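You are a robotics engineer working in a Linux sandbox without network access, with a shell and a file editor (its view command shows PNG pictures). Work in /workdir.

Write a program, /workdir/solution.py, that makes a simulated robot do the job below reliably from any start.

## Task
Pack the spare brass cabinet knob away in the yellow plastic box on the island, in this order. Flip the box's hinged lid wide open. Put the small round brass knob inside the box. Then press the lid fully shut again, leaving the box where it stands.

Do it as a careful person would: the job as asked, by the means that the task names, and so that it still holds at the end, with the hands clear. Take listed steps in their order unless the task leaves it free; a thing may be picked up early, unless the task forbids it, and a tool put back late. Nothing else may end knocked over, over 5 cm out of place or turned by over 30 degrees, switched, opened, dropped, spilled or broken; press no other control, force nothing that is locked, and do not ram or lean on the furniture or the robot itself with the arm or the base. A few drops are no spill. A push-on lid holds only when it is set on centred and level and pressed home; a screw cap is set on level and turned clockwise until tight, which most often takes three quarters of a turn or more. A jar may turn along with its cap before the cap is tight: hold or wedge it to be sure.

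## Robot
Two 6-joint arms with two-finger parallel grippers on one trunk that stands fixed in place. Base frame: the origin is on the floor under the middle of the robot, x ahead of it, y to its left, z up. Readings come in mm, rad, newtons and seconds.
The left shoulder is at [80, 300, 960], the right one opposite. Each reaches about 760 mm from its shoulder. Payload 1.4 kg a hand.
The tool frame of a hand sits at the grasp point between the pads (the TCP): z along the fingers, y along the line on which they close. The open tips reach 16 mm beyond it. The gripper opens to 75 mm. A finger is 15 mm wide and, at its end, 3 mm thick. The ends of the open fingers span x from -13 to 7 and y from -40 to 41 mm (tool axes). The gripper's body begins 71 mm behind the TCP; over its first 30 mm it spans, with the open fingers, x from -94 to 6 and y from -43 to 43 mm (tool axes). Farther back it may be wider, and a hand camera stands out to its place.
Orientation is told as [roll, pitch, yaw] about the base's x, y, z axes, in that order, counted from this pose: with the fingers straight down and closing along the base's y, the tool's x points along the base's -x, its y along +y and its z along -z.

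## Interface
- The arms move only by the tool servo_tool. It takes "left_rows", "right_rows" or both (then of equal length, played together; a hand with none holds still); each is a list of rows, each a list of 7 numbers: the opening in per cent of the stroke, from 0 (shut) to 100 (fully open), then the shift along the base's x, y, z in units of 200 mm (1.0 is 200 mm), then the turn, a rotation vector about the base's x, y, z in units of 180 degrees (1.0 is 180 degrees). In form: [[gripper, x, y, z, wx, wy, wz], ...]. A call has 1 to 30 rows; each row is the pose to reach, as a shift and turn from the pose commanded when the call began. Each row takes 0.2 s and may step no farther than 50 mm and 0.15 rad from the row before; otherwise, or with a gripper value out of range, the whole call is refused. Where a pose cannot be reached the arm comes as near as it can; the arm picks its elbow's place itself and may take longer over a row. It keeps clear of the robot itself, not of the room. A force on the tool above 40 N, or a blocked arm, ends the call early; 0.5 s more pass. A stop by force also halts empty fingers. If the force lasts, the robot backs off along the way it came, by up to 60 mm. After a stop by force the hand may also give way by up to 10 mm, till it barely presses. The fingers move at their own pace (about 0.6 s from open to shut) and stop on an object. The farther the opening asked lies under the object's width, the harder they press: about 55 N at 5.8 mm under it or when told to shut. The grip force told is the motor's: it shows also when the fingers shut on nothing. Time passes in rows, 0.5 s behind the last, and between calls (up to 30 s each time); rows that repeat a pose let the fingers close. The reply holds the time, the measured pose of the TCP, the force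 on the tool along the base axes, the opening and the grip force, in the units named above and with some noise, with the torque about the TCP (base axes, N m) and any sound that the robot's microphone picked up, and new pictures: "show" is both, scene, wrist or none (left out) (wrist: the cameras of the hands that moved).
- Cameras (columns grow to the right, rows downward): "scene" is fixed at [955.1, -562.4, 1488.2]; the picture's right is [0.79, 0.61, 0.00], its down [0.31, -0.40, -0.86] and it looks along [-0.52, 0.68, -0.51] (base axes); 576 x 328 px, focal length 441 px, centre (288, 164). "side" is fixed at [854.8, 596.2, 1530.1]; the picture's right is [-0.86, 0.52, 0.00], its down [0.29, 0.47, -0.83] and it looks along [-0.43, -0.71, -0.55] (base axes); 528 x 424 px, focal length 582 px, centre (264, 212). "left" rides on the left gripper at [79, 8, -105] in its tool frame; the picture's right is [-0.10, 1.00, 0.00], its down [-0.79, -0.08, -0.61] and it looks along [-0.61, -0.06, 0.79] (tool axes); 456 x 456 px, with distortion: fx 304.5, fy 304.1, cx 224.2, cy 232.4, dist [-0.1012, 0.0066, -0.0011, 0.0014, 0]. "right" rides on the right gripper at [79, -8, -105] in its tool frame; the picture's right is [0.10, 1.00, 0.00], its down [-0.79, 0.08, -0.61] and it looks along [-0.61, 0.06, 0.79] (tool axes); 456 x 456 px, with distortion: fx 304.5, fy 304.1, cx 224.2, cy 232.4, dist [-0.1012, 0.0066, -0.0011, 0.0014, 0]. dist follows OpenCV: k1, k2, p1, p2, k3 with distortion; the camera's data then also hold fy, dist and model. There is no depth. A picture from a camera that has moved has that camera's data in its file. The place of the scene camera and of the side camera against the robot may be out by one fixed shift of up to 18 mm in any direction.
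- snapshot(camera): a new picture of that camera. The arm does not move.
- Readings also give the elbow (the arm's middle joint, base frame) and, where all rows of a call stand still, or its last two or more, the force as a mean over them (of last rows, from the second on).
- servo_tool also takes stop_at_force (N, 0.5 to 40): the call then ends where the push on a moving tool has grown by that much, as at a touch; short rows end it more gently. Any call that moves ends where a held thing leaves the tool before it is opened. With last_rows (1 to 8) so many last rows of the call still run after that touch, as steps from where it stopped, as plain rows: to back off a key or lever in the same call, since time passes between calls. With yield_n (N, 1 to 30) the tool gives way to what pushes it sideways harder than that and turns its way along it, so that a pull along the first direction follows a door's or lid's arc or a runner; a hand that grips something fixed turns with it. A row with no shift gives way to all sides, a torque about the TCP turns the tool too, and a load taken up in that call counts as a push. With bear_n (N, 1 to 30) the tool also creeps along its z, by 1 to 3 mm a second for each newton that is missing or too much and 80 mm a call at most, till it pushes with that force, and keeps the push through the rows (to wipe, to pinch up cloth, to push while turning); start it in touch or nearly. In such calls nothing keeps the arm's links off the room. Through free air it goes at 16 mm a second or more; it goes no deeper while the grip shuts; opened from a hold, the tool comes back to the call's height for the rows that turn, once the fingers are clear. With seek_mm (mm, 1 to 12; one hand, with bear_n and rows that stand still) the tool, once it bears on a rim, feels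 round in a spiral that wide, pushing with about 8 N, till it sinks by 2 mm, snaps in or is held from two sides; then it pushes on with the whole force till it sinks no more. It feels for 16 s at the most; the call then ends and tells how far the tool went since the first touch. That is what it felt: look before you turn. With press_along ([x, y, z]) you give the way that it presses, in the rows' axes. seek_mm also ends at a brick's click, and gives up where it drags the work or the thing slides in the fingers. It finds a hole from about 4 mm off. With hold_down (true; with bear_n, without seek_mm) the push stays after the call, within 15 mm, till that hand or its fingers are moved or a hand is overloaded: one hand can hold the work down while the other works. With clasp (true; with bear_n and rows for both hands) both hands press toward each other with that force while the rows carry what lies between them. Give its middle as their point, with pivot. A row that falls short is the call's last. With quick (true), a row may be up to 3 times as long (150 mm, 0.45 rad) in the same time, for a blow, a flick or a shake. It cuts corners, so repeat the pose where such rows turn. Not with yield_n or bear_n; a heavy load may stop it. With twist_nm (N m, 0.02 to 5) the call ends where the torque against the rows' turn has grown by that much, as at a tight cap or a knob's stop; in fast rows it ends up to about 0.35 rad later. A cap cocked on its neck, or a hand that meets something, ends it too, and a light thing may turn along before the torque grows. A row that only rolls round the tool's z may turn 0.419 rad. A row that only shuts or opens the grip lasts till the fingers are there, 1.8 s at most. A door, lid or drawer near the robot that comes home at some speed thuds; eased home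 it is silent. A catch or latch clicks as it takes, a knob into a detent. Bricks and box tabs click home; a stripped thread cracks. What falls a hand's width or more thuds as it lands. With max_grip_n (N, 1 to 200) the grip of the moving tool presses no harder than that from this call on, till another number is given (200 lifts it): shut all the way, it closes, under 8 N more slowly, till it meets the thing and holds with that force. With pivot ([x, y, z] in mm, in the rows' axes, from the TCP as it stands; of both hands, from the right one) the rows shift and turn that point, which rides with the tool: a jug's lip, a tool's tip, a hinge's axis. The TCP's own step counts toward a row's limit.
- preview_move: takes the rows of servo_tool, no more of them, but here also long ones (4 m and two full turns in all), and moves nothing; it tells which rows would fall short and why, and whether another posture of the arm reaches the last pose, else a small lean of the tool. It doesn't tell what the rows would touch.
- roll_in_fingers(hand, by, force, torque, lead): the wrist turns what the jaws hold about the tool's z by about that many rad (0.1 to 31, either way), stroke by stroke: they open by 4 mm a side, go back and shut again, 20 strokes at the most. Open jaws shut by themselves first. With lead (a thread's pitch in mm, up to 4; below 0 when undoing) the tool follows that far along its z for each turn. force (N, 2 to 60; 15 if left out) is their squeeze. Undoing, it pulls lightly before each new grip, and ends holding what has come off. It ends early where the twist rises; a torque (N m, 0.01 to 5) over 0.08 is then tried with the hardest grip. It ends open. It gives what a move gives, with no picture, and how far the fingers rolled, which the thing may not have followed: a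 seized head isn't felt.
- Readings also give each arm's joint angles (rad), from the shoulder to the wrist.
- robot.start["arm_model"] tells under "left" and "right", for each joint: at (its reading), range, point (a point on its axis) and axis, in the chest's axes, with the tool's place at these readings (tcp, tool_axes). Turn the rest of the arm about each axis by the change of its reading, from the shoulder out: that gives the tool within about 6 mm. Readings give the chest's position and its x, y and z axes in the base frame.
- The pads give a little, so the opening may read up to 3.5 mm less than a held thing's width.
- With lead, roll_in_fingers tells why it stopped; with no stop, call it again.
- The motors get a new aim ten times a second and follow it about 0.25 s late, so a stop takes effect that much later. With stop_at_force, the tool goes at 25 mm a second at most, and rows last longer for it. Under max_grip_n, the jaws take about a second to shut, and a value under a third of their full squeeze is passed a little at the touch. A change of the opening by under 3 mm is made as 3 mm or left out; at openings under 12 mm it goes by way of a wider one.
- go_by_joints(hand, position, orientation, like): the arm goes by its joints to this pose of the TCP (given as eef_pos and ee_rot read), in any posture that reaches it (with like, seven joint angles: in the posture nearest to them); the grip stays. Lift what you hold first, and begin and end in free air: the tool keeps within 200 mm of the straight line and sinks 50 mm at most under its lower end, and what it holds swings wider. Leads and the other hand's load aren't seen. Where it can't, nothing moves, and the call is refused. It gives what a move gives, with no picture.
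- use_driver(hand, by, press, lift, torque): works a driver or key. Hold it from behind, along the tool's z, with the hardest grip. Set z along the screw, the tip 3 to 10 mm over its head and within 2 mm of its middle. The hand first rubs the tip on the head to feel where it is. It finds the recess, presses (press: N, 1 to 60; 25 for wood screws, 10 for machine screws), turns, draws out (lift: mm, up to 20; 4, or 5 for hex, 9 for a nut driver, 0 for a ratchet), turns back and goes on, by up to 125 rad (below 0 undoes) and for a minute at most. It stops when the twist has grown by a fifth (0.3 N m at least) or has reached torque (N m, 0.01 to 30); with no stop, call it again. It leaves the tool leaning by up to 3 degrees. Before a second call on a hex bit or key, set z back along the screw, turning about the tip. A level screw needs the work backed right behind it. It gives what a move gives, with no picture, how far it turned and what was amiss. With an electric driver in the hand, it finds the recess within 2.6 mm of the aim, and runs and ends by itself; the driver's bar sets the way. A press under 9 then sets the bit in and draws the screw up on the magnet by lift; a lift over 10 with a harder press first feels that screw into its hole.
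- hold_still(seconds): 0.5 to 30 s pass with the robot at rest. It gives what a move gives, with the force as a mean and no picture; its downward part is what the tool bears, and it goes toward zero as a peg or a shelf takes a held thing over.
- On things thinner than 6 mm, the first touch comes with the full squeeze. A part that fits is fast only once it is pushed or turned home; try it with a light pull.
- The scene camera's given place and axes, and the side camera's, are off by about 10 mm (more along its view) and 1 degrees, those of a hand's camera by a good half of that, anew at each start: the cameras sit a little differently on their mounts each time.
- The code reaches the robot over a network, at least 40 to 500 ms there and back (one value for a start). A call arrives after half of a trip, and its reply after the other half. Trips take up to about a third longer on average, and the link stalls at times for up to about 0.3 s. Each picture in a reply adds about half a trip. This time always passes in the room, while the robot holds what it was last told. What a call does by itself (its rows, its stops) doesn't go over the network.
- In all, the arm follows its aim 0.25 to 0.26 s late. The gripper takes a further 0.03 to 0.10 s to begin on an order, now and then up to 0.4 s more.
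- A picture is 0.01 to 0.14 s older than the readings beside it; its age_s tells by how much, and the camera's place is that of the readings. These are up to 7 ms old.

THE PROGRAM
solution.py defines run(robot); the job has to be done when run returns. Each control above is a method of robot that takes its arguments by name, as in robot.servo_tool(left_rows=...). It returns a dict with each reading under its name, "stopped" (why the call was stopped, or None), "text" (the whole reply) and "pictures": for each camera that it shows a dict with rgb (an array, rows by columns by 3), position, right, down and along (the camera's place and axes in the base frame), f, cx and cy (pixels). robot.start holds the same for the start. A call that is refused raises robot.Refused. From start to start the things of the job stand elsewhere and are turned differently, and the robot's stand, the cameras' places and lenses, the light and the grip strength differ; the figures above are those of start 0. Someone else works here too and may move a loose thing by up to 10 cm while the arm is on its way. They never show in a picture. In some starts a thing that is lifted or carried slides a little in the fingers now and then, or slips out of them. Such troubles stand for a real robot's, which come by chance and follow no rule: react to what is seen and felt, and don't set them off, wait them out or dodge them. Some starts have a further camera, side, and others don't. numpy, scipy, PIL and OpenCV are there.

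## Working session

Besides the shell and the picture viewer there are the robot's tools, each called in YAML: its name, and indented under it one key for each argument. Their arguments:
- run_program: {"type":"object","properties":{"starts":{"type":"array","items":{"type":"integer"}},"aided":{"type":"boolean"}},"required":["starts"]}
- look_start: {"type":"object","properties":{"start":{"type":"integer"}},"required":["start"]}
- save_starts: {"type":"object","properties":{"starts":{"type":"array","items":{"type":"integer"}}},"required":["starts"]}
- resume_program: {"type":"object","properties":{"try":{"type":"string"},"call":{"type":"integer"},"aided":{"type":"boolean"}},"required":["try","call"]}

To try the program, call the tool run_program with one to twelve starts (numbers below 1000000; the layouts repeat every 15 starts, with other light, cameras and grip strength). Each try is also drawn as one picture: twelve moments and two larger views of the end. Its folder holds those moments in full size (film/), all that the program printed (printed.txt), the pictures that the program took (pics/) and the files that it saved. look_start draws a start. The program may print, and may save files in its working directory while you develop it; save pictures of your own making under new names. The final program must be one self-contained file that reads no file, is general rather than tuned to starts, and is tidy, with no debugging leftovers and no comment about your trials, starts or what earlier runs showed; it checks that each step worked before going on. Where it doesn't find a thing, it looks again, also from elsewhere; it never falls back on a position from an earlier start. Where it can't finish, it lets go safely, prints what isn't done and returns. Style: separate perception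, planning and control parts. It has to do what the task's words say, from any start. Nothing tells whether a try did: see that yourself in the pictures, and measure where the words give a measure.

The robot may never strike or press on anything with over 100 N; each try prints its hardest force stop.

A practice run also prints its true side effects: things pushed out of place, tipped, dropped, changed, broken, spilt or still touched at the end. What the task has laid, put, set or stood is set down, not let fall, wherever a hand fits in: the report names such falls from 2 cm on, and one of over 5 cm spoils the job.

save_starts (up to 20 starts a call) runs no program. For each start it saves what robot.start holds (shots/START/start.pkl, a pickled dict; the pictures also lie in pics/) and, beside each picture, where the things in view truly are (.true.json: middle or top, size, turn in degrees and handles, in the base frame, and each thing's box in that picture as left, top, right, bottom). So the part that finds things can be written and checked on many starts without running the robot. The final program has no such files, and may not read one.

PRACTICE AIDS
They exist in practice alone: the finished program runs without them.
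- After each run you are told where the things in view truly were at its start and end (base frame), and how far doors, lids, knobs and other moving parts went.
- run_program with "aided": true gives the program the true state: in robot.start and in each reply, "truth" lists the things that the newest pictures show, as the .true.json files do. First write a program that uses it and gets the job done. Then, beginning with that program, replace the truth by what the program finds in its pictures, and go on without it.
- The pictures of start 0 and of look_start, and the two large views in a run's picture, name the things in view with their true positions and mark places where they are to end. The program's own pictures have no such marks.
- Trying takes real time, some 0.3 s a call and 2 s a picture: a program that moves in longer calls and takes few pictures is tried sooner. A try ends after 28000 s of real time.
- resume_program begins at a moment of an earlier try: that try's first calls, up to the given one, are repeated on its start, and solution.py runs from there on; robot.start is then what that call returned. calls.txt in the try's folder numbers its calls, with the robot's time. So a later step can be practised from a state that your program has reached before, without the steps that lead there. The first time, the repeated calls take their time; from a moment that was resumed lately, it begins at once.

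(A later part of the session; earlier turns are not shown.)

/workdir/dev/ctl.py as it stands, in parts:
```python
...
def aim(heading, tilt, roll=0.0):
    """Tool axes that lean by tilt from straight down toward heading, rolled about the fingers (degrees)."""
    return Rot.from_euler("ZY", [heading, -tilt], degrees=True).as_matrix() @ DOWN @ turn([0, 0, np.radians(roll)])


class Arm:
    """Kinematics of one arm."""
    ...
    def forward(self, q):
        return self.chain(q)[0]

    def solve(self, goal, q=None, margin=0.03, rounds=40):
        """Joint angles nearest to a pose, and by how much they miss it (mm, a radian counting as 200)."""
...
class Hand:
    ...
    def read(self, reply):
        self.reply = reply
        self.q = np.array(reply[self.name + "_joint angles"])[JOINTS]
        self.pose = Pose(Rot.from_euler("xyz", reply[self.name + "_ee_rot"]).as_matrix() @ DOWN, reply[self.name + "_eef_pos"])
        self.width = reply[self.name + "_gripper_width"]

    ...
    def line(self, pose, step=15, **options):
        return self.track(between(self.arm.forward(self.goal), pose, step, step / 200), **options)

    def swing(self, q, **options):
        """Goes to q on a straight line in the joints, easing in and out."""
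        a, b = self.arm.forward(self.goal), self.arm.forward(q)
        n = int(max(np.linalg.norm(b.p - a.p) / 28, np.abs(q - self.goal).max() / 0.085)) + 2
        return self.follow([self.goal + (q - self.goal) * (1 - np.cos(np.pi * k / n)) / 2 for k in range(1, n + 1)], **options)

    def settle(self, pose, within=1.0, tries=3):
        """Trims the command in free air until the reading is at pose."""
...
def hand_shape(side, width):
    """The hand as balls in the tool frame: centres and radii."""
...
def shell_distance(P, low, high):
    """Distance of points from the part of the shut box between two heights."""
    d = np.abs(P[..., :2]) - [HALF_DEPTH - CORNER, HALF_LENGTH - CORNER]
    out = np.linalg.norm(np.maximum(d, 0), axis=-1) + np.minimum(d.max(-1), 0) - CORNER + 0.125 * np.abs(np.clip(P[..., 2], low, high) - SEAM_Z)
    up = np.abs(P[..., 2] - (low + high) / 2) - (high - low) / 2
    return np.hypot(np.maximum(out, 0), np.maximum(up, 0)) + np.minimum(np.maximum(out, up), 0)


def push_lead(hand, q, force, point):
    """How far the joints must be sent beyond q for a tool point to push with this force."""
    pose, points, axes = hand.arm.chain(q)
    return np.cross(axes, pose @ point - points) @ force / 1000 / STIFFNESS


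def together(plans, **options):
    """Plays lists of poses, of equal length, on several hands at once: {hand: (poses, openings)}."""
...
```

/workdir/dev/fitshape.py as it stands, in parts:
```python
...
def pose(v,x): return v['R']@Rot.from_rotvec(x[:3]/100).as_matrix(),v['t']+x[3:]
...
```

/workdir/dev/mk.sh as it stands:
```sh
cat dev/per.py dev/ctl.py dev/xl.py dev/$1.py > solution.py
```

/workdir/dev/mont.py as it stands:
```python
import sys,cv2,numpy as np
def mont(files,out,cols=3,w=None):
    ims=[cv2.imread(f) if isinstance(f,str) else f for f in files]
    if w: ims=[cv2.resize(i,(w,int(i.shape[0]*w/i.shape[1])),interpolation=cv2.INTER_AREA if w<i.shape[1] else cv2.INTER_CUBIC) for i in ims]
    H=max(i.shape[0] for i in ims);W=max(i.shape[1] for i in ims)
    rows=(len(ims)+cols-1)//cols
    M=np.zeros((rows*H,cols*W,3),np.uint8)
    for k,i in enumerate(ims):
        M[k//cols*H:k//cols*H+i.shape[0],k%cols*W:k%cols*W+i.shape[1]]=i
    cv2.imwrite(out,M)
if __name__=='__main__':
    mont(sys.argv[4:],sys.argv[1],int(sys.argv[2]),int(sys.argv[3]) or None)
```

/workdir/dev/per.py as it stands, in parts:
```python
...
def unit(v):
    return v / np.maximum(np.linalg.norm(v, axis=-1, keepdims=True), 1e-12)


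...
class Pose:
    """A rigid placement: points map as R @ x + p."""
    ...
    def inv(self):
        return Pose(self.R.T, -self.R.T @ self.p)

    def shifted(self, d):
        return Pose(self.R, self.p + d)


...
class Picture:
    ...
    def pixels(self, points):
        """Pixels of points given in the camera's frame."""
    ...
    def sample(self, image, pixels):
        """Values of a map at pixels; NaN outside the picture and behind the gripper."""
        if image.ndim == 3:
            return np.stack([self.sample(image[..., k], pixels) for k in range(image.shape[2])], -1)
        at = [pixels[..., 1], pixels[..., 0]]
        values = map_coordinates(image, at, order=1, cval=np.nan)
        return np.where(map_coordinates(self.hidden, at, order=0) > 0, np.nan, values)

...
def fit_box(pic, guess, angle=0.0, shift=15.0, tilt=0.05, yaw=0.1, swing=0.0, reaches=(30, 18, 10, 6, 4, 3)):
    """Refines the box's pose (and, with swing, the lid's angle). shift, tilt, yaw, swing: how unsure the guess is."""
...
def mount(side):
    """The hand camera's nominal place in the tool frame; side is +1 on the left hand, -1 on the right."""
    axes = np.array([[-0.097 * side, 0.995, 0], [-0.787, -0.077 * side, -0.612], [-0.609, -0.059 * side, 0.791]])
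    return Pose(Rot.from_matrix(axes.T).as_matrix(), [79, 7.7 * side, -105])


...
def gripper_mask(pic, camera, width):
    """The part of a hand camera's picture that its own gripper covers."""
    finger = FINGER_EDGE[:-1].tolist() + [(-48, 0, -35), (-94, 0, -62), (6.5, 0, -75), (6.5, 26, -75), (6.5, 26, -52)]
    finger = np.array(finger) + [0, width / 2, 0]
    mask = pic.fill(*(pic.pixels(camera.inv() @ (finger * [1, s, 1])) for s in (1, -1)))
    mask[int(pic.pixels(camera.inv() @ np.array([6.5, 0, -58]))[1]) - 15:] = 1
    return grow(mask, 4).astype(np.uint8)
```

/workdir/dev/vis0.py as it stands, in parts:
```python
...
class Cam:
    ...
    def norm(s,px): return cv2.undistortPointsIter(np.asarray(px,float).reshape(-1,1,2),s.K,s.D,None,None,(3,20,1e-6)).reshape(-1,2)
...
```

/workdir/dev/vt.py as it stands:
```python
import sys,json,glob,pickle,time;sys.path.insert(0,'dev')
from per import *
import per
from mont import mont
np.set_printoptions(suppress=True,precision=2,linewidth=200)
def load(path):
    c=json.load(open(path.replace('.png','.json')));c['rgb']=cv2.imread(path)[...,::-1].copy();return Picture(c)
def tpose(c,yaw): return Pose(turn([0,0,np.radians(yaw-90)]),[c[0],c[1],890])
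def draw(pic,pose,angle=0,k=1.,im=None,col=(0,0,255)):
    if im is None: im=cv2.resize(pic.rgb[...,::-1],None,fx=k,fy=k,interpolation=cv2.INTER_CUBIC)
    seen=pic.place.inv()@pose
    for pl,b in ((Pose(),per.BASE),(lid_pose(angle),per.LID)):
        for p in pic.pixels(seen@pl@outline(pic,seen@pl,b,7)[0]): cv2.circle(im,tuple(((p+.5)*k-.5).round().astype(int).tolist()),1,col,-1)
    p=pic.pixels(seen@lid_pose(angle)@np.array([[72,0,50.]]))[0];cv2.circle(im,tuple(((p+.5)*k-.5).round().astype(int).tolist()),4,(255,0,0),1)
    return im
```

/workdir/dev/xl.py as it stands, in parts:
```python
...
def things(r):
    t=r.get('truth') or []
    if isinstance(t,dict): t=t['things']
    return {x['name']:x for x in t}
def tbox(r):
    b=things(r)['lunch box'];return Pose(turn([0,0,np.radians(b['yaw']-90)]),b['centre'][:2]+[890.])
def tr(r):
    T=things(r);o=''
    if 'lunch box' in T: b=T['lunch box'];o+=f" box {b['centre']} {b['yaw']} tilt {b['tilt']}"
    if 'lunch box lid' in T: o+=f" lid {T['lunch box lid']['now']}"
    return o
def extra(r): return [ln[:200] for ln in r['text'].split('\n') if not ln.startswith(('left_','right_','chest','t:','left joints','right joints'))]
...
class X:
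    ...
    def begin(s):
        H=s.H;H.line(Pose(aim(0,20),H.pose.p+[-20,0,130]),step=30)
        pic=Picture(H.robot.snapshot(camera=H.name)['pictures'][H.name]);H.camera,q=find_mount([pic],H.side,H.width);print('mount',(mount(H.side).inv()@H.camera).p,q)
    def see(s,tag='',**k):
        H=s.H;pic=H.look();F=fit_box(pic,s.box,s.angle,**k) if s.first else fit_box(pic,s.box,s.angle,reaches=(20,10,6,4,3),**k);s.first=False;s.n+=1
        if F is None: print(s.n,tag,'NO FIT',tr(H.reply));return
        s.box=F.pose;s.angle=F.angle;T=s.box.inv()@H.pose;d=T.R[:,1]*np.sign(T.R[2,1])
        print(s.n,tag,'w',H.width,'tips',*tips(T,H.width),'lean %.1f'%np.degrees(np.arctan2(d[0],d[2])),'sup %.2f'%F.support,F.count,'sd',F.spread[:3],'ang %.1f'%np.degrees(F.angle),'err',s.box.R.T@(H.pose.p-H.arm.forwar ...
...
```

run_program:
  starts: [6]
  aided: true

```text
start 6: the program ran to its end; ended at 111 s after 88 calls; force stops 0; side effects: none; picture: runs/013_start6/film.png
truly, at the start (base frame, mm): lunch box lid middle [514.0, 68.0, 957.0], turned to -0.0 degrees (shut 0.0, open 105.0); brass cabinet knob middle [486.0, -128.0, 903.0], turned 54.0 degrees; lunch box middle [515.0, 65.0, 911.0], turned -163.0 degrees; shelf edge with loose banding middle [710.0, 300.0, 899.0], turned 90.0 degrees; undrilled drawer front middle [740.0, -370.0, 899.0], turned 88.0 degrees
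truly, at the end (base frame, mm): lunch box lid middle [512.0, 59.0, 957.0], turned to -0.0 degrees (shut 0.0, open 105.0); brass cabinet knob middle [478.0, -127.0, 903.0], turned 59.0 degrees; lunch box middle [513.0, 57.0, 912.0], turned -167.0 degrees; patched filler panel middle [740.0, -20.0, 899.0], turned 92.0 degrees; shelf edge with loose banding middle [710.0, 300.0, 899.0], turned 90.0 degrees; cabinet bar pull middle [880.0, 0.0, 896.0], turned 90.0 degrees; undrilled drawer front middle [740.0, -370.0, 899.0], turned 88.0 degrees; cabinet bar pull middle [925.0, 0.0, 896.0], turned 93.0 degrees
truly, parts that move: lunch box lid turns from 0 (shut) to 105 (open) degrees: -0 at the start, -0 to -0 on the way, -0 at the end
 0.0  box [513.0, 62.0, 916.0] -167.0 tilt 3 lid 0.0 
20 spread w 21.5 tips [65.9 13.2 21.5] [71.1 -2.2 43.6] lean 13.2 sup 0.93 142 sd [0.6 0.4 0.5] ang 0.0 err [-7.2  2.1  5.3] g 0.1  box [513.0, 62.0, 917.0] -167.0 tilt 3 lid 0.0 
21 spread w 26.0 tips [65.7 14.5 18.3] [71.6 -2.9 44.5] lean 12.7 sup 0.93 135 sd [0.6 0.3 0.5] ang 0.0 err [-7.4  2.1  5.7] g 0.2  box [513.0, 62.0, 919.0] -167.0 tilt 4 lid 0.0 
22 spread w 29.8 tips [65.5 15.1 15.8] [71.8 -3.9 45.5] lean 12.1 sup 0.92 131 sd [0.6 0.3 0.5] ang 0.0 err [-7.6  2.   6.3] g 0.0  box [513.0, 62.0, 920.0] -167.0 tilt 5 lid 0.0 
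23 re w 13.1 tips [69.3 15.8 32.7] [72.8  3.  46.5] lean 14.0 sup 0.95 156 sd [0.4 0.2 0.4] ang 0.0 err [ 2.   1.7 -7. ] g 0.1  box [510.0, 63.0, 912.0] -168.0 tilt 0 lid 0.0 
24 N22 w 12.5 tips [67.5 13.4 26.9] [72.1  5.5 43. ] lean 15.9 sup 0.86 131 sd [0.7 0.4 0.5] ang 0.0 err [-10.4   1.9  21.6] g 0.0  box [517.0, 61.0, 928.0] -168.0 tilt 9 lid -0.0 
   B err [ 12.7  13.  -13.6] [-5.5, 17.5, -1.0] [9.9, -17.4, -2.8]
25 spread w 17.5 tips [47.8 22.8 95.7] [ 55.2  18.5 117.6] lean 18.7 sup 0.75 42 sd [15.  14.9  2.4] ang 0.0 err [-28.1   9.7 104.6] g 0.1  box [510.0, 65.0, 969.0] -172.0 tilt 53 lid -0.0 
26 spread w 21.5 tips [45.1 24.4 95.8] [ 53.7  19.3 121.4] lean 18.5 sup 0.78 42 sd [15.  15.   2.5] ang 0.0 err [-29.9  10.4 108.2] g 0.0  box [509.0, 63.0, 971.0] -171.0 tilt 54 lid -0.0 
27 spread w 25.5 tips [43.7 25.2 95.8] [ 53.5  19.5 125.1] lean 18.5 sup 0.74 39 sd [15.  15.   2.5] ang 0.0 err [-30.6  10.7 111.3] g 0.0  box [509.0, 62.0, 972.0] -171.0 tilt 54 lid -0.0 
28 spread w 29.4 tips [46.4 20.  94.5] [ 58.1  14.2 127.4] lean 19.7 sup 0.78 82 sd [14.8 12.7  0.4] ang 0.0 err [-28.7   9.7 113.2] g 0.0  box [509.0, 62.0, 972.0] -170.0 tilt 54 lid -0.0 
29 re w 13.5 tips [72.6  9.2 44.9] [75.4 -4.9 58.1] lean 11.8 sup 0.67 111 sd [0.4 0.3 0.4] ang 0.0 err [  3.5   1.5 -10. ] g 0.8  box [511.0, 61.0, 919.0] -167.0 tilt 7 lid 0.0 
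30 unloaded w 13.3 tips [69.4  2.7 58.8] [71.9 -8.  74.6] lean 8.7 sup 0.96 154 sd [0.2 0.2 0.3] ang 0.0 err [ 1.3 -7.1 14.9] g 0.0  box [513.0, 59.0, 912.0] -167.0 tilt 0 lid -0.0 
31 b away w 13.3 tips [70.2  2.6 58.3] [72.5 -8.2 74.1] lean 8.4 sup 0.97 154 sd [0.3 0.2 0.3] ang 0.0 err [ 1.3 -7.1 14.9] g 0.0  box [513.0, 59.0, 912.0] -167.0 tilt 0 lid -0.0 
32 a away w 13.5 tips [86.3 15.4 31.6] [89.9  3.8 46.8] lean 13.0 sup 0.91 142 sd [0.5 0.2 0.5] ang 0.0 err [ 1.3  1.5 -3.3] g 0.1  box [513.0, 57.0, 912.0] -167.0 tilt 0 lid -0.0
```

```bash
cd /workdir; cat $(ls -d runs/*|tail -1)/printed.txt | cut -c1-200 | head -16
```

```text
mount [ 4.6 -7.1  5.2] 6.852506878299614
mount [-1.3 -6.8 -1. ] 6.606517997908741
1 far w 12.9 tips [114.9  10.9  85.1] [118.2  -0.8  99.6] lean 12.8 sup 0.97 189 sd [0.3 0.2 0.2] ang 0.0 err [-1.8  2.1 -4.6] g 0.1  box [515.0, 65.0, 911.0] -163.0 tilt 0 lid -0.0 
2 near w 12.9 tips [96.9 12.1 32.5] [100.1   0.9  47.4] lean 12.1 sup 0.95 141 sd [0.5 0.2 0.6] ang 0.0 err [ 1.8  0.8 -3.1] g 0.0  box [515.0, 65.0, 911.0] -163.0 tilt 0 lid -0.0 
3 pre w 12.9 tips [78.2 12.2 27.2] [81.7  1.  41.9] lean 13.3 sup 0.94 147 sd [0.5 0.3 0.5] ang 0.0 err [-0.1 -0.3 -0.7] g 0.0  box [515.0, 65.0, 911.0] -163.0 tilt 0 lid -0.0 
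(np.float64(0.24874488025709182), -10, 45, -180)
1 bfar w 0.0 tips [-126.4    2.1   81.3] [-127.4   -3.8   81.8] lean -60.4 sup 0.94 193 sd [0.2 0.1 0.2] ang 0.0 err [ -1.  -12.    0.9] g 40.6  box [515.0, 65.0, 911.0] -163.0 tilt 0 lid -0.0 
2 bnear w 0.0 tips [-88.5  12.   26.3] [-89.7   6.1  26.5] lean -82.4 sup 0.77 155 sd [0.3 0.2 0.8] ang 0.0 err [-1.3 -2.3 -0.3] g 40.1  box [515.0, 65.0, 911.0] -163.0 tilt 0 lid -0.0 
[-79.6  10.6  35.6]
3 btouch w 0.0 tips [-78.5  19.2  35.3] [-79.8  13.4  35.5] lean -78.9 sup 0.49 120 sd [0.2 0.1 0.4] ang 0.0 err [-0.1  1.2  1.6] g 39.9  box [515.0, 65.0, 911.0] -163.0 tilt 0 lid -0.0 
[-69.2  17.6  44.3]
4 pre w 12.9 tips [76.8 12.3 27.6] [80.4  1.1 42.4] lean 13.7 sup 0.92 142 sd [0.5 0.2 0.5] ang 0.0 err [-0.1 -0.3 -0.7] g 0.0  box [515.0, 65.0, 911.0] -163.0 tilt 0 lid -0.0 
5 push w 12.9 tips [69.4 11.7 24.3] [72.4  0.2 39. ] lean 11.5 sup 0.92 140 sd [0.7 0.4 0.4] ang 0.0 err [ 1.2 -0.4 -3.5] g 0.0  box [515.0, 65.0, 911.0] -163.0 tilt 0 lid -0.0 
6 N6 w 12.9 tips [68.4 11.6 26.9] [71.3  0.1 41.6] lean 11.2 sup 0.88 137 sd [0.7 0.4 0.4] ang 0.0 err [-3.   1.6 -0.6] g 0.1  box [514.0, 64.0, 912.0] -163.0 tilt 0 lid 0.0 
   B err [4.7 0.7 2.6] [-1.1, 4.1, -0.5] [15.2, -4.1, 1.9]
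7 spread w 18.1 tips [67.9 15.  23.3] [71.7  0.2 41.9] lean 11.6 sup 0.86 135 sd [0.7 0.4 0.4] ang 0.0 err [-3.4  2.  -1. ] g 0.1  box [515.0, 64.0, 912.0] -163.0 tilt 1 lid 0.0 
```

```bash
cd /workdir; cat $(ls -d runs/*|tail -1)/printed.txt | cut -c1-200 | sed -n 17,32p; python3 dev/mont.py dev/m.png 4 456 $(ls runs/013_start6/pics/*left.png | sed -n '7p;16p;23p;27p') $(ls runs/013_start6/pics/*right.png | sed -n '3,5p') $(ls runs/013_start6/film/* | sed -n '8p')
```

```text
8 spread w 22.0 tips [66.7 17.2 20.3] [71.5  0.1 41.9] lean 12.6 sup 0.86 134 sd [0.6 0.4 0.5] ang 0.0 err [-3.3  2.3 -1.1] g 0.0  box [515.0, 65.0, 913.0] -164.0 tilt 1 lid 0.0 
9 spread w 25.8 tips [66.5 18.5 18.5] [72.1 -1.  43. ] lean 12.7 sup 0.87 135 sd [0.6 0.4 0.5] ang 0.0 err [-3.1  2.4 -1.3] g 0.0  box [515.0, 65.0, 913.0] -164.0 tilt 1 lid 0.0 
10 spread w 29.8 tips [66.7 20.3 16.5] [72.7 -1.6 44.1] lean 12.1 sup 0.90 137 sd [0.6 0.4 0.5] ang 0.0 err [-3.1  2.6 -1.7] g 0.4  box [515.0, 65.0, 913.0] -164.0 tilt 1 lid 0.0 
11 re w 12.9 tips [72.6 14.1 29.2] [76.1  2.7 43.9] lean 13.7 sup 0.92 148 sd [0.4 0.2 0.5] ang 0.0 err [ 1.1  1.1 -1.5] g 0.0  box [515.0, 65.0, 912.0] -164.0 tilt 0 lid -0.0 
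12 N11 w 12.9 tips [68.2  9.  27.9] [72.  -2.3 42.6] lean 14.5 sup 0.92 142 sd [0.8 0.4 0.6] ang 0.0 err [-3.8  1.3  0.4] g 0.5  box [512.0, 63.0, 912.0] -166.0 tilt 0 lid 0.0 
   B err [7.  3.1 2.4] [-1.4, 8.4, -0.3] [7.2, -9.0, 0.7]
13 spread w 18.1 tips [67.2 12.6 24.3] [72.2 -1.9 42.9] lean 15.0 sup 0.88 136 sd [0.6 0.4 0.5] ang 0.0 err [-4.3  1.6  0.3] g 0.2  box [513.0, 64.0, 913.0] -166.0 tilt 1 lid 0.0 
14 spread w 21.9 tips [66.8 13.9 22.6] [72.6 -2.9 44.2] lean 15.0 sup 0.88 136 sd [0.6 0.4 0.5] ang 0.0 err [-4.2  1.7  0.2] g 0.0  box [513.0, 64.0, 913.0] -166.0 tilt 1 lid 0.0 
15 spread w 25.6 tips [66.7 15.3 21.2] [73.1 -3.7 45.6] lean 14.8 sup 0.88 136 sd [0.7 0.4 0.6] ang 0.0 err [-4.2  1.7 -0.5] g 0.1  box [513.0, 64.0, 912.0] -167.0 tilt 1 lid 0.0 
16 spread w 29.4 tips [66.5 17.  19.4] [73.5 -4.3 46.7] lean 14.4 sup 0.86 134 sd [0.6 0.4 0.5] ang 0.0 err [-3.7  1.9 -1. ] g 0.0  box [513.0, 64.0, 912.0] -166.0 tilt 1 lid 0.0 
17 re w 12.7 tips [72.  13.4 26.5] [75.8  2.3 41.1] lean 14.5 sup 0.90 140 sd [0.8 0.4 0.6] ang 0.0 err [ 1.1  1.  -4. ] g 0.1  box [511.0, 63.0, 912.0] -168.0 tilt 0 lid -0.0 
18 N16 w 12.9 tips [66.4 10.8 26.8] [70.2 -0.6 41.4] lean 14.4 sup 0.95 148 sd [0.5 0.3 0.5] ang 0.0 err [-6.9  2.   5. ] g 1.0  box [513.0, 62.0, 915.0] -167.0 tilt 2 lid -0.0 
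   B err [ 8.7  7.3 -8.3] [-5.2, 12.8, -2.4] [4.6, -13.5, -2.4]
19 spread w 17.7 tips [66.  12.2 23.8] [70.6 -1.4 42.6] lean 13.9 sup 0.95 148 sd [0.6 0.3 0.5] ang 0.0 err [-7.   2.1  5.2] g 0.0  box [513.0, 62.0, 916.0] -167.0 tilt 3 lid 0.0 
20 spread w 21.5 tips [65.9 13.2 21.5] [71.1 -2.2 43.6] lean 13.2 sup 0.93 142 sd [0.6 0.4 0.5] ang 0.0 err [-7.2  2.1  5.3] g 0.1  box [513.0, 62.0, 917.0] -167.0 tilt 3 lid 0.0 
21 spread w 26.0 tips [65.7 14.5 18.3] [71.6 -2.9 44.5] lean 12.7 sup 0.93 135 sd [0.6 0.3 0.5] ang 0.0 err [-7.4  2.1  5.7] g 0.2  box [513.0, 62.0, 919.0] -167.0 tilt 4 lid 0.0 
```

View /workdir/dev/m.png

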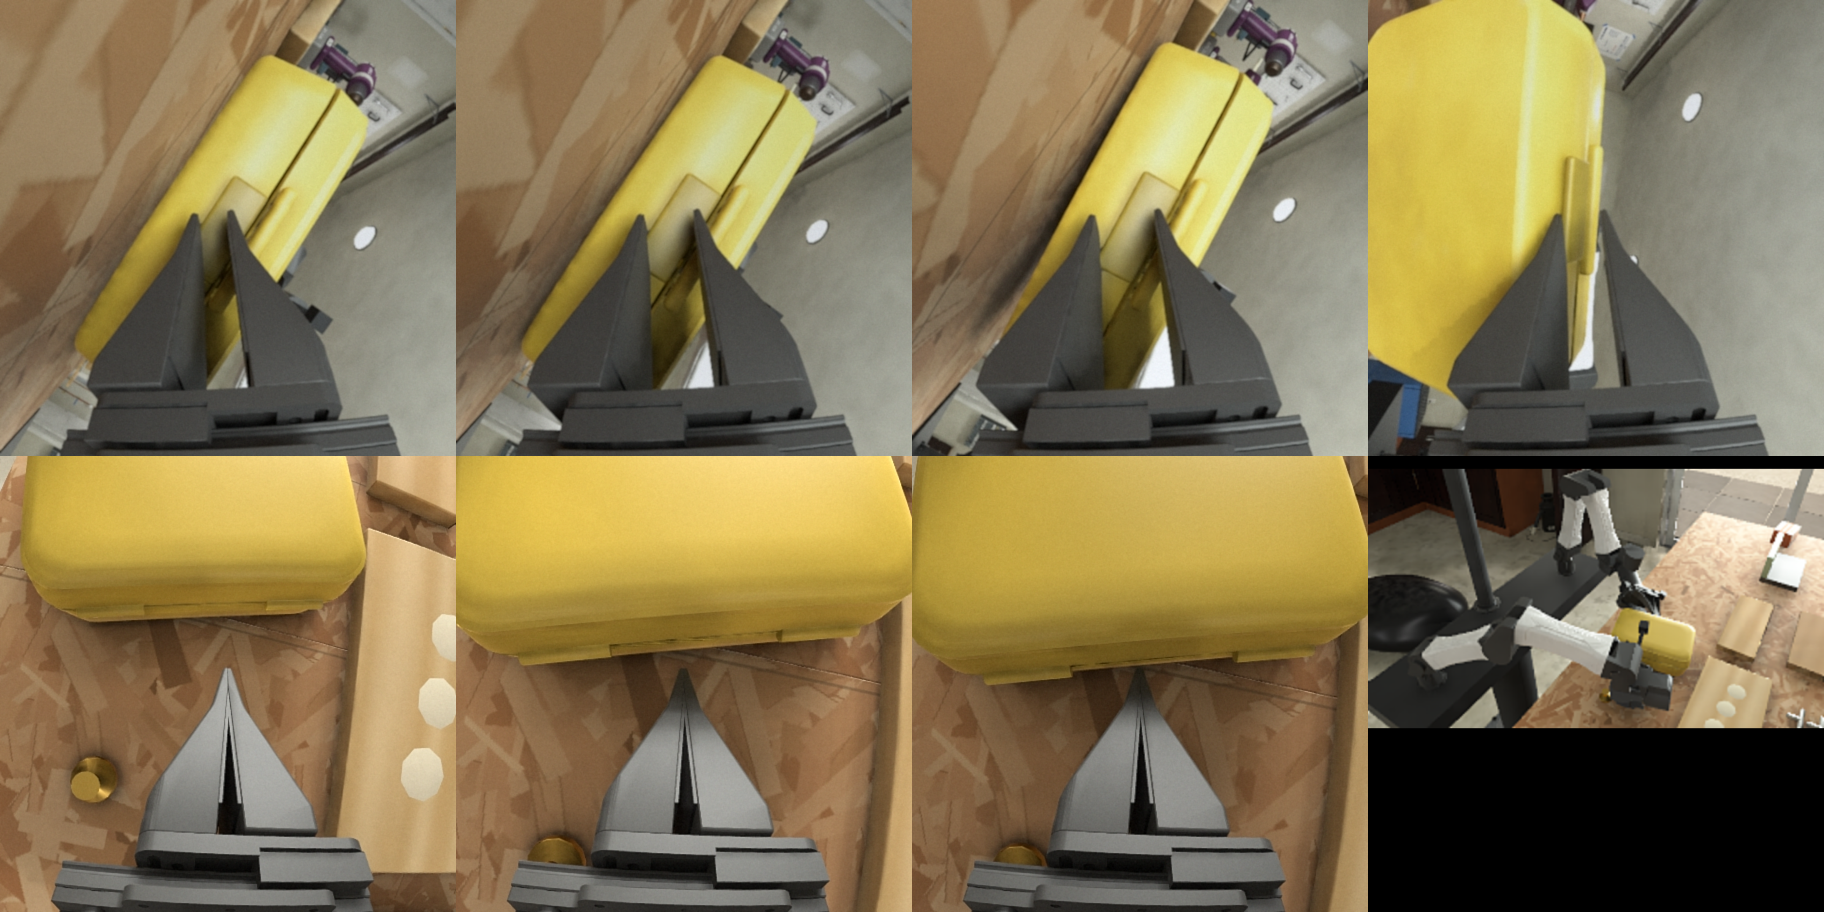

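```bash
cd /workdir; cat > dev/t7.py <<'EOF'
from vt import *
import re
fs=sorted(glob.glob('runs/013_start6/pics/*left.png'))[2:]
L=[l for l in open('runs/013_start6/printed.txt') if re.match(r'\d+ (far|near|pre|push|N\d+|spread|re|unl)',l)]
cam=mount(1)@Pose(p=[4.6,-7.1,5.2]);g=tpose([515,65],-163);ims=[]
for f,l in list(zip(fs,L))[:23]:
    pic=load(f);w=float(re.search(r' w ([\d.]+)',l)[1]);pic.hidden=gripper_mask(pic,cam,w);F=fit_box(pic,g);g=F.pose
    seen=pic.place.inv()@g;a,b=np.meshgrid(np.arange(-80,-45,.25),np.arange(52,37,-.1))
    px=pic.pixels(seen@np.stack([69+0*a,a,b],-1));v=pic.sample(pic.colour[...,1],px);p=np.nanmean(v,1);base=np.linspace(p[:20].mean(),p[-20:].mean(),len(p))
    print(l[:18],'gap %.2f'%((1-p/base).sum()*0.1),l[-20:].strip())
EOF
python3 dev/t7.py
```

```text
1 far w 12.9 tips  gap 1.25 .0 tilt 0 lid -0.0
2 near w 12.9 tips gap 1.42 .0 tilt 0 lid -0.0
3 pre w 12.9 tips  gap 1.38 .0 tilt 0 lid -0.0
4 pre w 12.9 tips  gap 1.42 .0 tilt 0 lid -0.0
5 push w 12.9 tips gap 1.44 .0 tilt 0 lid -0.0
6 N6 w 12.9 tips [ gap 1.38 3.0 tilt 0 lid 0.0
7 spread w 18.1 ti gap 1.41 3.0 tilt 1 lid 0.0
8 spread w 22.0 ti gap 1.37 4.0 tilt 1 lid 0.0
9 spread w 25.8 ti gap 1.41 4.0 tilt 1 lid 0.0
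10 spread w 29.8 t gap 1.36 4.0 tilt 1 lid 0.0
11 re w 12.9 tips  gap 1.40 .0 tilt 0 lid -0.0
12 N11 w 12.9 tips gap 1.41 6.0 tilt 0 lid 0.0
13 spread w 18.1 t gap 1.39 6.0 tilt 1 lid 0.0
14 spread w 21.9 t gap 1.39 6.0 tilt 1 lid 0.0
15 spread w 25.6 t gap 1.41 7.0 tilt 1 lid 0.0
16 spread w 29.4 t gap 1.39 6.0 tilt 1 lid 0.0
17 re w 12.7 tips  gap 1.41 .0 tilt 0 lid -0.0
18 N16 w 12.9 tips gap 1.36 .0 tilt 2 lid -0.0
19 spread w 17.7 t gap 1.40 7.0 tilt 3 lid 0.0
20 spread w 21.5 t gap 1.39 7.0 tilt 3 lid 0.0
21 spread w 26.0 t gap 1.40 7.0 tilt 4 lid 0.0
22 spread w 29.8 t gap 1.40 7.0 tilt 5 lid 0.0
23 re w 13.1 tips  gap 1.43 8.0 tilt 0 lid 0.0
```

```bash
cd /workdir; cat >> dev/xl.py <<'EOF'
LIP=np.array([75.,46.5])
def wall(z): return 69-0.136*(43.5-z)
def roll_pry(sig,eps,pitch,w,yb=15,gap=1.0):
    """pose in box frame with B touching the lip; returns pose, A, B (tool points)"""
    e,p=np.radians([eps,pitch]);d=unit(np.array([0.136*np.sin(e)+gap/(w+6),sig*np.cos(e),np.sin(e)]))
    nn=unit(np.array([1,0,0])-d*d[0]);up=np.cross(nn,d)*sig;z=-np.cos(p)*nn-np.sin(p)*up;xx=-np.sin(p)*nn+np.cos(p)*up
    y=np.cross(z,xx);s=np.sign(y@d);R=np.array([xx,y,z]).T
    A=np.array([6.5,-s*(w/2+1.5),16]);B=np.array([6.5,s*(w/2+1.5),16])
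    e1=R@np.array([0,0.19*s,-1]);slope=e1[2]/e1[0];zb=42
    for _ in range(4):
        za=zb+(R@(A-B))[2];xb=wall(za)-(R@(A-B))[0];zb=LIP[1]-slope*(LIP[0]-xb)-1.5*np.sin(e)
    return Pose(R,np.array([xb,-sig*yb,zb])-R@B),A,B,np.degrees(np.arctan(slope))
def margin(arm,q): return np.min(np.minimum(q-arm.limits[:,0],arm.limits[:,1]-q))
EOF
cat > dev/s2.py <<'EOF'
import json,types
exec(open('dev/per.py').read()+open('dev/ctl.py').read()+open('dev/xl.py').read())
C=[]
for w in (20,35,50):
  for eps in (8,15,22,30,38,46,54):
    for p in (40,44,48,52,56,60):
        for sig in (1,-1):
            T,A,B,sl=roll_pry(sig,eps,p,w);P,r=hand_shape(1,w);W=T@P
            ct=(W[:,2]-r).min();cb=(shell_distance(W,0,75)-r)[P[:,2]<-10].min()
            if ct>5 and cb>5 and (T@A)[2]>12 and (T@A)[2]<38: C.append((sl,w,eps,p,sig,ct,cb,T,A,B))
C.sort(key=lambda c:c[0])
for c in C[:40:2]: print(np.array(c[:7]),c[7]@c[8])
for s in range(15):
    d=pickle.load(open(f'shots/{s}/start.pkl','rb'));d['truth']=json.load(open(f'shots/{s}/pics/000_scene.true.json'));b=tbox(d);o=[]
    for h in ('left','right'):
        H=types.SimpleNamespace(arm=Arm(d,h))
        for c in C:
            q,e=H.arm.solve(b@c[7],rounds=15)
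            if e>1: continue
            q2=q+push_lead(H,q,b.R@[-16,0,-10],c[8])+push_lead(H,q,b.R@[0,0,10],c[9]);m=min(margin(H.arm,q),margin(H.arm,q2))
            if m>0.08: o.append((h,np.array(c[:6]),round(m,2)));break
    print(s,b.p[:2],round(np.degrees(np.arctan2(b.R[1,0],b.R[0,0]))%360),*o)
EOF
time python3 dev/s2.py
```

```text
[44.2 20.   8.  44.   1.   8.8 21.9] [ 68.2 -37.7  37.8]
[44.3 35.   8.  44.   1.   6.9 21.5] [ 67.9 -52.6  35.7]
[47.9 20.  15.  48.   1.   9.5 19.2] [ 67.7 -37.2  34. ]
[48.1 35.  15.  48.   1.   6.  18.4] [ 67.2 -51.6  30.1]
[48.1 20.   8.  48.   1.  16.1 20.4] [ 68.1 -37.7  36.9]
[48.3 35.   8.  48.   1.  14.3 19.9] [ 67.8 -52.6  34.8]
[48.3 50.   8.  48.   1.  12.3 19.5] [ 67.5 -67.4  32.7]
[51.1 20.  22.  52.   1.   9.7 16.4] [ 67.2 -36.2  30.2]
[51.8 20.  15.  52.   1.  16.5 17.5] [ 67.6 -37.2  32.9]
[52.  35.  15.  52.   1.  13.  16.6] [ 67.  -51.6  29. ]
[52.  20.   8.  52.   1.  23.3 18.6] [ 67.9 -37.7  35.7]
[52.1 50.  15.  52.   1.   9.4 15.7] [ 66.5 -66.1  25.1]
[52.2 35.   8.  52.   1.  21.5 18.2] [ 67.7 -52.6  33.7]
[52.2 50.   8.  52.   1.  19.5 17.7] [ 67.4 -67.4  31.6]
[53.6 20.  30.  56.   1.   8.3 13.7] [ 66.7 -34.8  26.3]
[55.  20.  22.  56.   1.  16.2 14.5] [ 67.  -36.2  28.9]
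[55.2 35.  22.  56.   1.  11.2 13.6] [ 66.2 -50.1  23.2]
[55.3 50.  22.  56.   1.   5.9 13.6] [ 65.5 -64.   17.6]
[55.7 20.  38.  60.   1.   6.1 12. ] [ 66.2 -33.   22.7]
[55.7 20.  15.  56.   1.  23.2 15.6] [ 67.4 -37.2  31.4]
0 [601.  80.] 127
1 [489. 128.] 202 ('left', array([44.2, 20. ,  8. , 44. , -1. ,  8.8]), np.float64(0.18))
2 [510.  90.] 92 ('left', array([44.2, 20. ,  8. , 44. , -1. ,  8.8]), np.float64(0.44))
3 [493. 145.] 83 ('left', array([44.2, 20. ,  8. , 44. , -1. ,  8.8]), np.float64(0.29))
4 [440. -30.] 80 ('left', array([44.2, 20. ,  8. , 44. ,  1. ,  8.8]), np.float64(0.11))
5 [536.   8.] 238 ('left', array([53.6, 20. , 30. , 56. ,  1. ,  8.3]), np.float64(0.49))
6 [515.  65.] 107 ('left', array([44.2, 20. ,  8. , 44. ,  1. ,  8.8]), np.float64(0.14))
7 [622.  88.] 141 ('right', array([53.6, 20. , 30. , 56. , -1. ,  8.3]), np.float64(0.39))
8 [454.  -8.] 291 ('right', array([44.2, 20. ,  8. , 44. ,  1. ,  8.8]), np.float64(0.37))
9 [531.  29.] 217 ('left', array([44.2, 20. ,  8. , 44. ,  1. ,  8.8]), np.float64(0.48))
10 [520.  82.] 205 ('left', array([44.2, 20. ,  8. , 44. , -1. ,  8.8]), np.float64(0.27))
11 [516. -68.] 75 ('left', array([44.2, 20. ,  8. , 44. , -1. ,  8.8]), np.float64(0.4))
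12 [519. -75.] 279 ('right', array([44.2, 20. ,  8. , 44. ,  1. ,  8.8]), np.float64(0.41))
13 [591.  82.] 153 ('right', array([44.2, 20. ,  8. , 44. , -1. ,  8.8]), np.float64(0.24))
14 [499. 220.] 239 ('left', array([44.2, 20. ,  8. , 44. ,  1. ,  8.8]), np.float64(0.56))
real	0m3.611s
user	0m3.724s
sys	0m0.055s
```

```bash
cd /workdir; cat >> dev/xl.py <<'EOF'
def backstop(y,target,N=20):
    B=y.H;P,r=hand_shape(B.side,0);best=None
    for hd in range(-60,61,10):
      for tt in range(25,85,5):
        for ro in range(-180,180,30):
            Rb=aim(hd,tt,ro);W=P@Rb.T;k=np.where(P[:,2]==16)[0];k=k[W[k,0].argmax()];T=Pose(Rb,np.array(target)-W[k]);W=T@P
            if (W[:,2]-r).min()<25 or (shell_distance(W,0,75)-r)[P[:,2]<-10].min()<8: continue
            q,e=B.arm.solve(y.box@T,rounds=15)
            if e>1: continue
            q2=q+push_lead(B,q,y.box.R@[N,0,-0.3*N],P[k]);m=min(margin(B.arm,q),margin(B.arm,q2))
            sc=min(m,0.25)-0.3*np.abs(q2-q).max()+0.1*Rb[2,0]
            if best is None or sc>best[0]: best=(sc,hd,tt,ro,T,P[k])
    print(best[:4]);return best[4:]
EOF
cat > dev/e11.py <<'EOF'
def run(robot):
    x=X(robot,'left');H=x.H;x.begin();y=X(robot,'right');B=y.H;y.begin()
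    w=35;T,A,Bp,_=roll_pry(1,8,46,w,yb=5);T=T.shifted([0,0,-3])
    H.swing(H.arm.solve(x.box@T.shifted([60,0,70]))[0],opening=w);x.see('far')
    H.line(x.box@T.shifted([35,0,25]));x.see('near')
    Tb,ptB=backstop(y,[-68.5,-30,42])
    B.swing(B.arm.solve(y.box@Tb.shifted([-50,0,60]))[0],opening=0);y.see('bfar')
    g=y.box@Tb.shifted([-12,0,0]);B.line(g);B.settle(g)
    g=x.box@T.shifted([12,0,0]);H.line(g,step=6);H.settle(g);keep=x.box;x.see('pre');x.box=keep
    B.line(y.box@Tb.shifted([-1,0,0]),step=2);H.line(x.box@T.shifted([1,0,0]),step=2)
    qa,qb=H.goal,B.goal;st=np.zeros(2)
    def show(tag):
        Tm=keep.inv()@H.pose;print(tag,'A',Tm@A,'B',Tm@Bp,'back',y.box.inv()@B.pose@ptB,'F',keep.R.T@H.reply['left_wrist_force'],'M',keep.R.T@H.reply['left_wrist_torque'],tr(H.reply),*extra(H.reply))
    def load(N,F,**k):
        nonlocal st
        S=np.linspace(st,[N,F],int(np.abs(st-[N,F]).max()/0.7)+2)[1:];st=S[-1]
        together({H:([H.arm.forward(qa+push_lead(H,qa,keep.R@[-n,0,-f-0.05*n],A)+push_lead(H,qa,keep.R@[0,0,f],Bp)) for n,f in S],w),B:([B.arm.forward(qb+push_lead(B,qb,y.box.R@[n,0,-0.25*n],ptB)) for n,f in S],0)},**k)
    show('touch')
    for N in (8,16): load(N,0,show='wrist');show(f'N{N}')
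    for F in (3,6,8,10,12,14,16,19,22,25):
        load(16 if F<13 else 20,F,show='wrist');show(f'F{F}')
        if things(H.reply)['lunch box lid']['now']>3.5: break
    load(0,st[1],show='wrist');show('unloaded')
    B.line(y.box@Tb.shifted([-50,0,30]),show='wrist');print(tr(B.reply))
    H.goal=H.q;H.line(H.pose.shifted(keep.R@[40,0,10]),step=4,show='wrist');show('away')
EOF
sh dev/mk.sh e11
```

```text
(no output)
```

run_program:
  starts: [6]
  aided: true

```text
start 6: the program ran to its end; ended at 67 s after 36 calls; force stops 0; side effects: lunch box was pushed out of place; picture: runs/014_start6/film.png
truly, at the start (base frame, mm): lunch box lid middle [514.0, 68.0, 957.0], turned to -0.0 degrees (shut 0.0, open 105.0); brass cabinet knob middle [486.0, -128.0, 903.0], turned 54.0 degrees; lunch box middle [515.0, 65.0, 911.0], turned -163.0 degrees; shelf edge with loose banding middle [710.0, 300.0, 899.0], turned 90.0 degrees; undrilled drawer front middle [740.0, -370.0, 899.0], turned 88.0 degrees
truly, at the end (base frame, mm): lunch box lid middle [400.0, 319.0, 67.0], turned to -0.0 degrees (shut 0.0, open 105.0); brass cabinet knob middle [486.0, -128.0, 903.0], turned 54.0 degrees; lunch box middle [402.0, 317.0, 22.0], turned -126.0 degrees; patched filler panel middle [740.0, -20.0, 899.0], turned 92.0 degrees; shelf edge with loose banding middle [710.0, 300.0, 899.0], turned 90.0 degrees; cabinet bar pull middle [880.0, 0.0, 896.0], turned 90.0 degrees; undrilled drawer front middle [740.0, -370.0, 899.0], turned 88.0 degrees; cabinet bar pull middle [925.0, 0.0, 896.0], turned 93.0 degrees; cabinet bar pull middle [970.0, 0.0, 896.0], turned 96.0 degrees; scribe moulding middle [920.0, -300.0, 894.0], turned 90.0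 degrees; drawer bottom on its frame middle [900.0, 320.0, 901.0], turned 90.0 degrees
truly, parts that move: lunch box lid turns from 0 (shut) to 105 (open) degrees: -0 at the start, -0 to -0 on the way, -0 at the end
6 178 sd [0.3 0.5 1.1] ang 0.0 err [ 0.3 -2.2  1.3] g 0.0  box [515.0, 65.0, 911.0] -163.0 tilt 0 lid -0.0 
touch A [ 68.1 -43.1  33. ] B [69.9 -5.5 38. ] back [-69.  -29.1  35.6] F [ 0.7  4.7 -0.3] M [ 0.   0.  -0.1]  box [515.0, 65.0, 911.0] -163.0 tilt 0 lid -0.0
N8 A [ 65.7 -39.7  33.1] B [67.8 -2.1 38.2] back [-64.4 -21.4  30.6] F [ 6.6  7.3 -0.1] M [-0.  -0.1  0.1]  box [515.0, 66.0, 912.0] -165.0 tilt 0 lid -0.0
N16 A [ 31.4 -25.3  56.1] B [37.3 12.1 59.3] back [-9.8  2.9 33.8] F [ 4.3  0.1 -0.4] M [ 0.   0.1 -0.1]  box [450.0, 60.0, 963.0] -140.0 tilt 33 lid -0.0
F3 A [ 31.3 -25.   56. ] B [37.1 12.4 59.5] back [-9.6  3.1 33.4] F [ 4.9  1.1 -0.9] M [-0.1  0.1 -0.1]  box [450.0, 60.0, 963.0] -140.0 tilt 33 lid -0.0
F6 A [ 31.5 -23.5  56.4] B [37.1 13.8 60.7] back [-9.3  3.3 33.5] F [5.2 0.6 0.4] M [-0.   0.2 -0.2]  box [449.0, 60.0, 963.0] -140.0 tilt 33 lid -0.0
F8 A [ 31.3 -23.6  56.7] B [36.9 13.8 61.1] back [-9.3  3.3 33.4] F [5.  0.1 0.4] M [-0.1  0.1 -0.1]  box [449.0, 60.0, 963.0] -140.0 tilt 34 lid -0.0
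F10 A [ 32.3 -21.9  55.3] B [37.6 15.4 60.5] back [-8.8  3.3 33.3] F [ 3.8  0.6 -0.5] M [-0.   0.1 -0.2]  box [449.0, 60.0, 963.0] -140.0 tilt 33 lid -0.0
F12 A [ 32.2 -21.7  55.3] B [37.5 15.5 60.6] back [-8.9  3.3 33.3] F [ 4.  -1.3  0.9] M [-0.   0.1 -0.1]  box [449.0, 60.0, 963.0] -140.0 tilt 33 lid -0.0
F14 A [ 18.3 -10.5  58.4] B [24.8 26.5 64.3] back [18.8 18.4 34.2] F [ 2.6  5.2 -0.8] M [-0.  0. -0.]  box [421.0, 63.0, 970.0] -136.0 tilt 39 lid -0.0
F16 A [ 17.1 -11.6  59.1] B [23.5 25.4 65. ] back [18.9 18.5 34.5] F [ 1.5 -1.4 -0.5] M [-0.  0. -0.]  box [420.0, 63.0, 970.0] -137.0 tilt 39 lid -0.0
F19 A [ 17.5 -10.2  57.6] B [23.8 26.6 64.3] back [19.6 19.1 34.9] F [ 2.6  6.5 -1.1] M [-0.1  0.1  0. ]  box [419.0, 63.0, 970.0] -137.0 tilt 39 lid -0.0
F22 A [18.1 -7.9 56.1] B [24.2 28.8 63.6] back [20.1 19.4 35. ] F [ 2.2  4.6 -0.4] M [-0.1  0.   0. ]  box [418.0, 63.0, 970.0] -137.0 tilt 39 lid -0.0
F25 A [18.7 -6.8 55.4] B [24.7 29.8 63.6] back [20.5 19.6 35.2] F [ 0.6  1.3 -0.8] M [-0.1  0.  -0. ]  box [418.0, 62.0, 970.0] -137.0 tilt 39 lid -0.0
unloaded A [ 70.3 -25.6  23. ] B [70.3 10.7 34.2] back [-66.2 -28.4  38.6] F [-1.1 -1.2 -0.9] M [ 0.   0.1 -0. ]  box [402.0, 317.0, 22.0] -126.0 tilt 0 lid -0.0 heard: thud, thud, thud
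 box [402.0, 317.0, 22.0] -126.0 tilt 0 lid -0.0
away A [112.2 -21.4  27.3] B [112.1  14.6  39.3] back [-119.7  -30.2   72.1] F [-0.9  0.1 -1.9] M [0. 0. 0.]  box [402.0, 317.0, 22.0] -126.0 tilt 0 lid -0.0
```

```bash
cd /workdir; cat >> dev/xl.py <<'EOF'
def topstop(y,target,F,other=None):
    B=y.H;P,r=hand_shape(B.side,0);best=None
    for hd in range(-180,180,15):
      for tt in range(5,76,5):
        for ro in range(-180,180,45):
            Rb=aim(hd,tt,ro);W=P@Rb.T;k=np.where(P[:,2]==16)[0];k=k[W[k,2].argmin()];T=Pose(Rb,np.array(target)-W[k]);W=T@P
            if (W[:,2]-r).min()<35 or (shell_distance(W,0,75)-r)[P[:,2]<-10].min()<8: continue
            if other is not None and (np.linalg.norm(W[:,None]-other[0][None],axis=2)-r[:,None]-other[1]).min()<35: continue
            if (y.box.R@Rb)[0,2]<-0.3: continue
            q,e=B.arm.solve(y.box@T,rounds=12)
            if e>1: continue
            q2=q+push_lead(B,q,y.box.R@F,P[k]);m=min(margin(B.arm,q),margin(B.arm,q2))
            sc=min(m,0.15)-0.3*np.linalg.norm(q2-q)
            if best is None or sc>best[0]: best=(sc,hd,tt,ro,T,P[k])
    print(best[:4]);return best[4:]
EOF
cat > dev/e12.py <<'EOF'
def run(robot):
    x=X(robot,'left');H=x.H;x.begin();y=X(robot,'right');B=y.H;y.begin()
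    w=35;T,A,Bp,_=roll_pry(1,8,46,w,yb=-5);T=T.shifted([0,0,-3])
    H.swing(H.arm.solve(x.box@T.shifted([60,0,70]))[0],opening=w);x.see('far')
    H.line(x.box@T.shifted([35,0,25]));x.see('near')
    P,r=hand_shape(1,w);Tb,ptB=topstop(y,[-45,-25,75],np.array([14,0,-20]),(T@P,r))
    B.swing(B.arm.solve(y.box@Tb.shifted([-20,0,70]))[0],opening=0);y.see('bfar')
    g=y.box@Tb.shifted([0,0,12]);B.line(g);B.settle(g)
    g=x.box@T.shifted([12,0,0]);H.line(g,step=6);H.settle(g);keep=x.box
    B.line(y.box@Tb,step=3);H.line(x.box@T.shifted([1,0,0]),step=2)
    qa,qb=H.goal,B.goal;st=np.zeros(4)
    def show(tag):
        Tm=keep.inv()@H.pose;print(tag,'A',Tm@A,'B',Tm@Bp,'back',y.box.inv()@B.pose@ptB,'F',keep.R.T@H.reply['left_wrist_force'],'M',10*keep.R.T@H.reply['left_wrist_torque'],'Fb',keep.R.T@H.reply['right_wrist_force'],tr(H.reply),*extra(H.reply))
        if np.linalg.norm((Tm@A-T@A)[:2])>20: load(0,st[1],0,0);raise SystemExit
    def load(*new,**k):
        nonlocal st
        S=np.linspace(st,new,int(np.abs(st-new).max()/1.0)+2)[1:];st=S[-1]
        together({H:([H.arm.forward(qa+push_lead(H,qa,keep.R@[-n,0,-f],A)+push_lead(H,qa,keep.R@[0,0,f+u],Bp)) for n,p,f,u in S],w),B:([B.arm.forward(qb+push_lead(B,qb,y.box.R@[n,0,-p],ptB)) for n,p,f,u in S],0)},**k)
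    show('touch');load(0,20,0,0);show('P')
    for N in (4,8,11,14): load(N,20,0,0);show(f'N{N}')
    for F,U in ((3,0),(4,2),(4,5),(6,6),(8,6),(10,6),(12,6),(14,6),(17,6)):
        load(14,20,F,U,show='wrist');show(f'F{F} U{U}')
        if things(H.reply)['lunch box lid']['now']>3.5: break
    load(0,10,st[2],2,show='wrist');show('unloaded');load(0,0,st[2],0)
    B.line(y.box@Tb.shifted([-20,0,50]),show='wrist');print(tr(B.reply))
    H.goal=H.q;H.line(H.pose.shifted(keep.R@[40,0,10]),step=4,show='wrist');print(tr(H.reply))
EOF
sh dev/mk.sh e12
```

```text
(no output)
```

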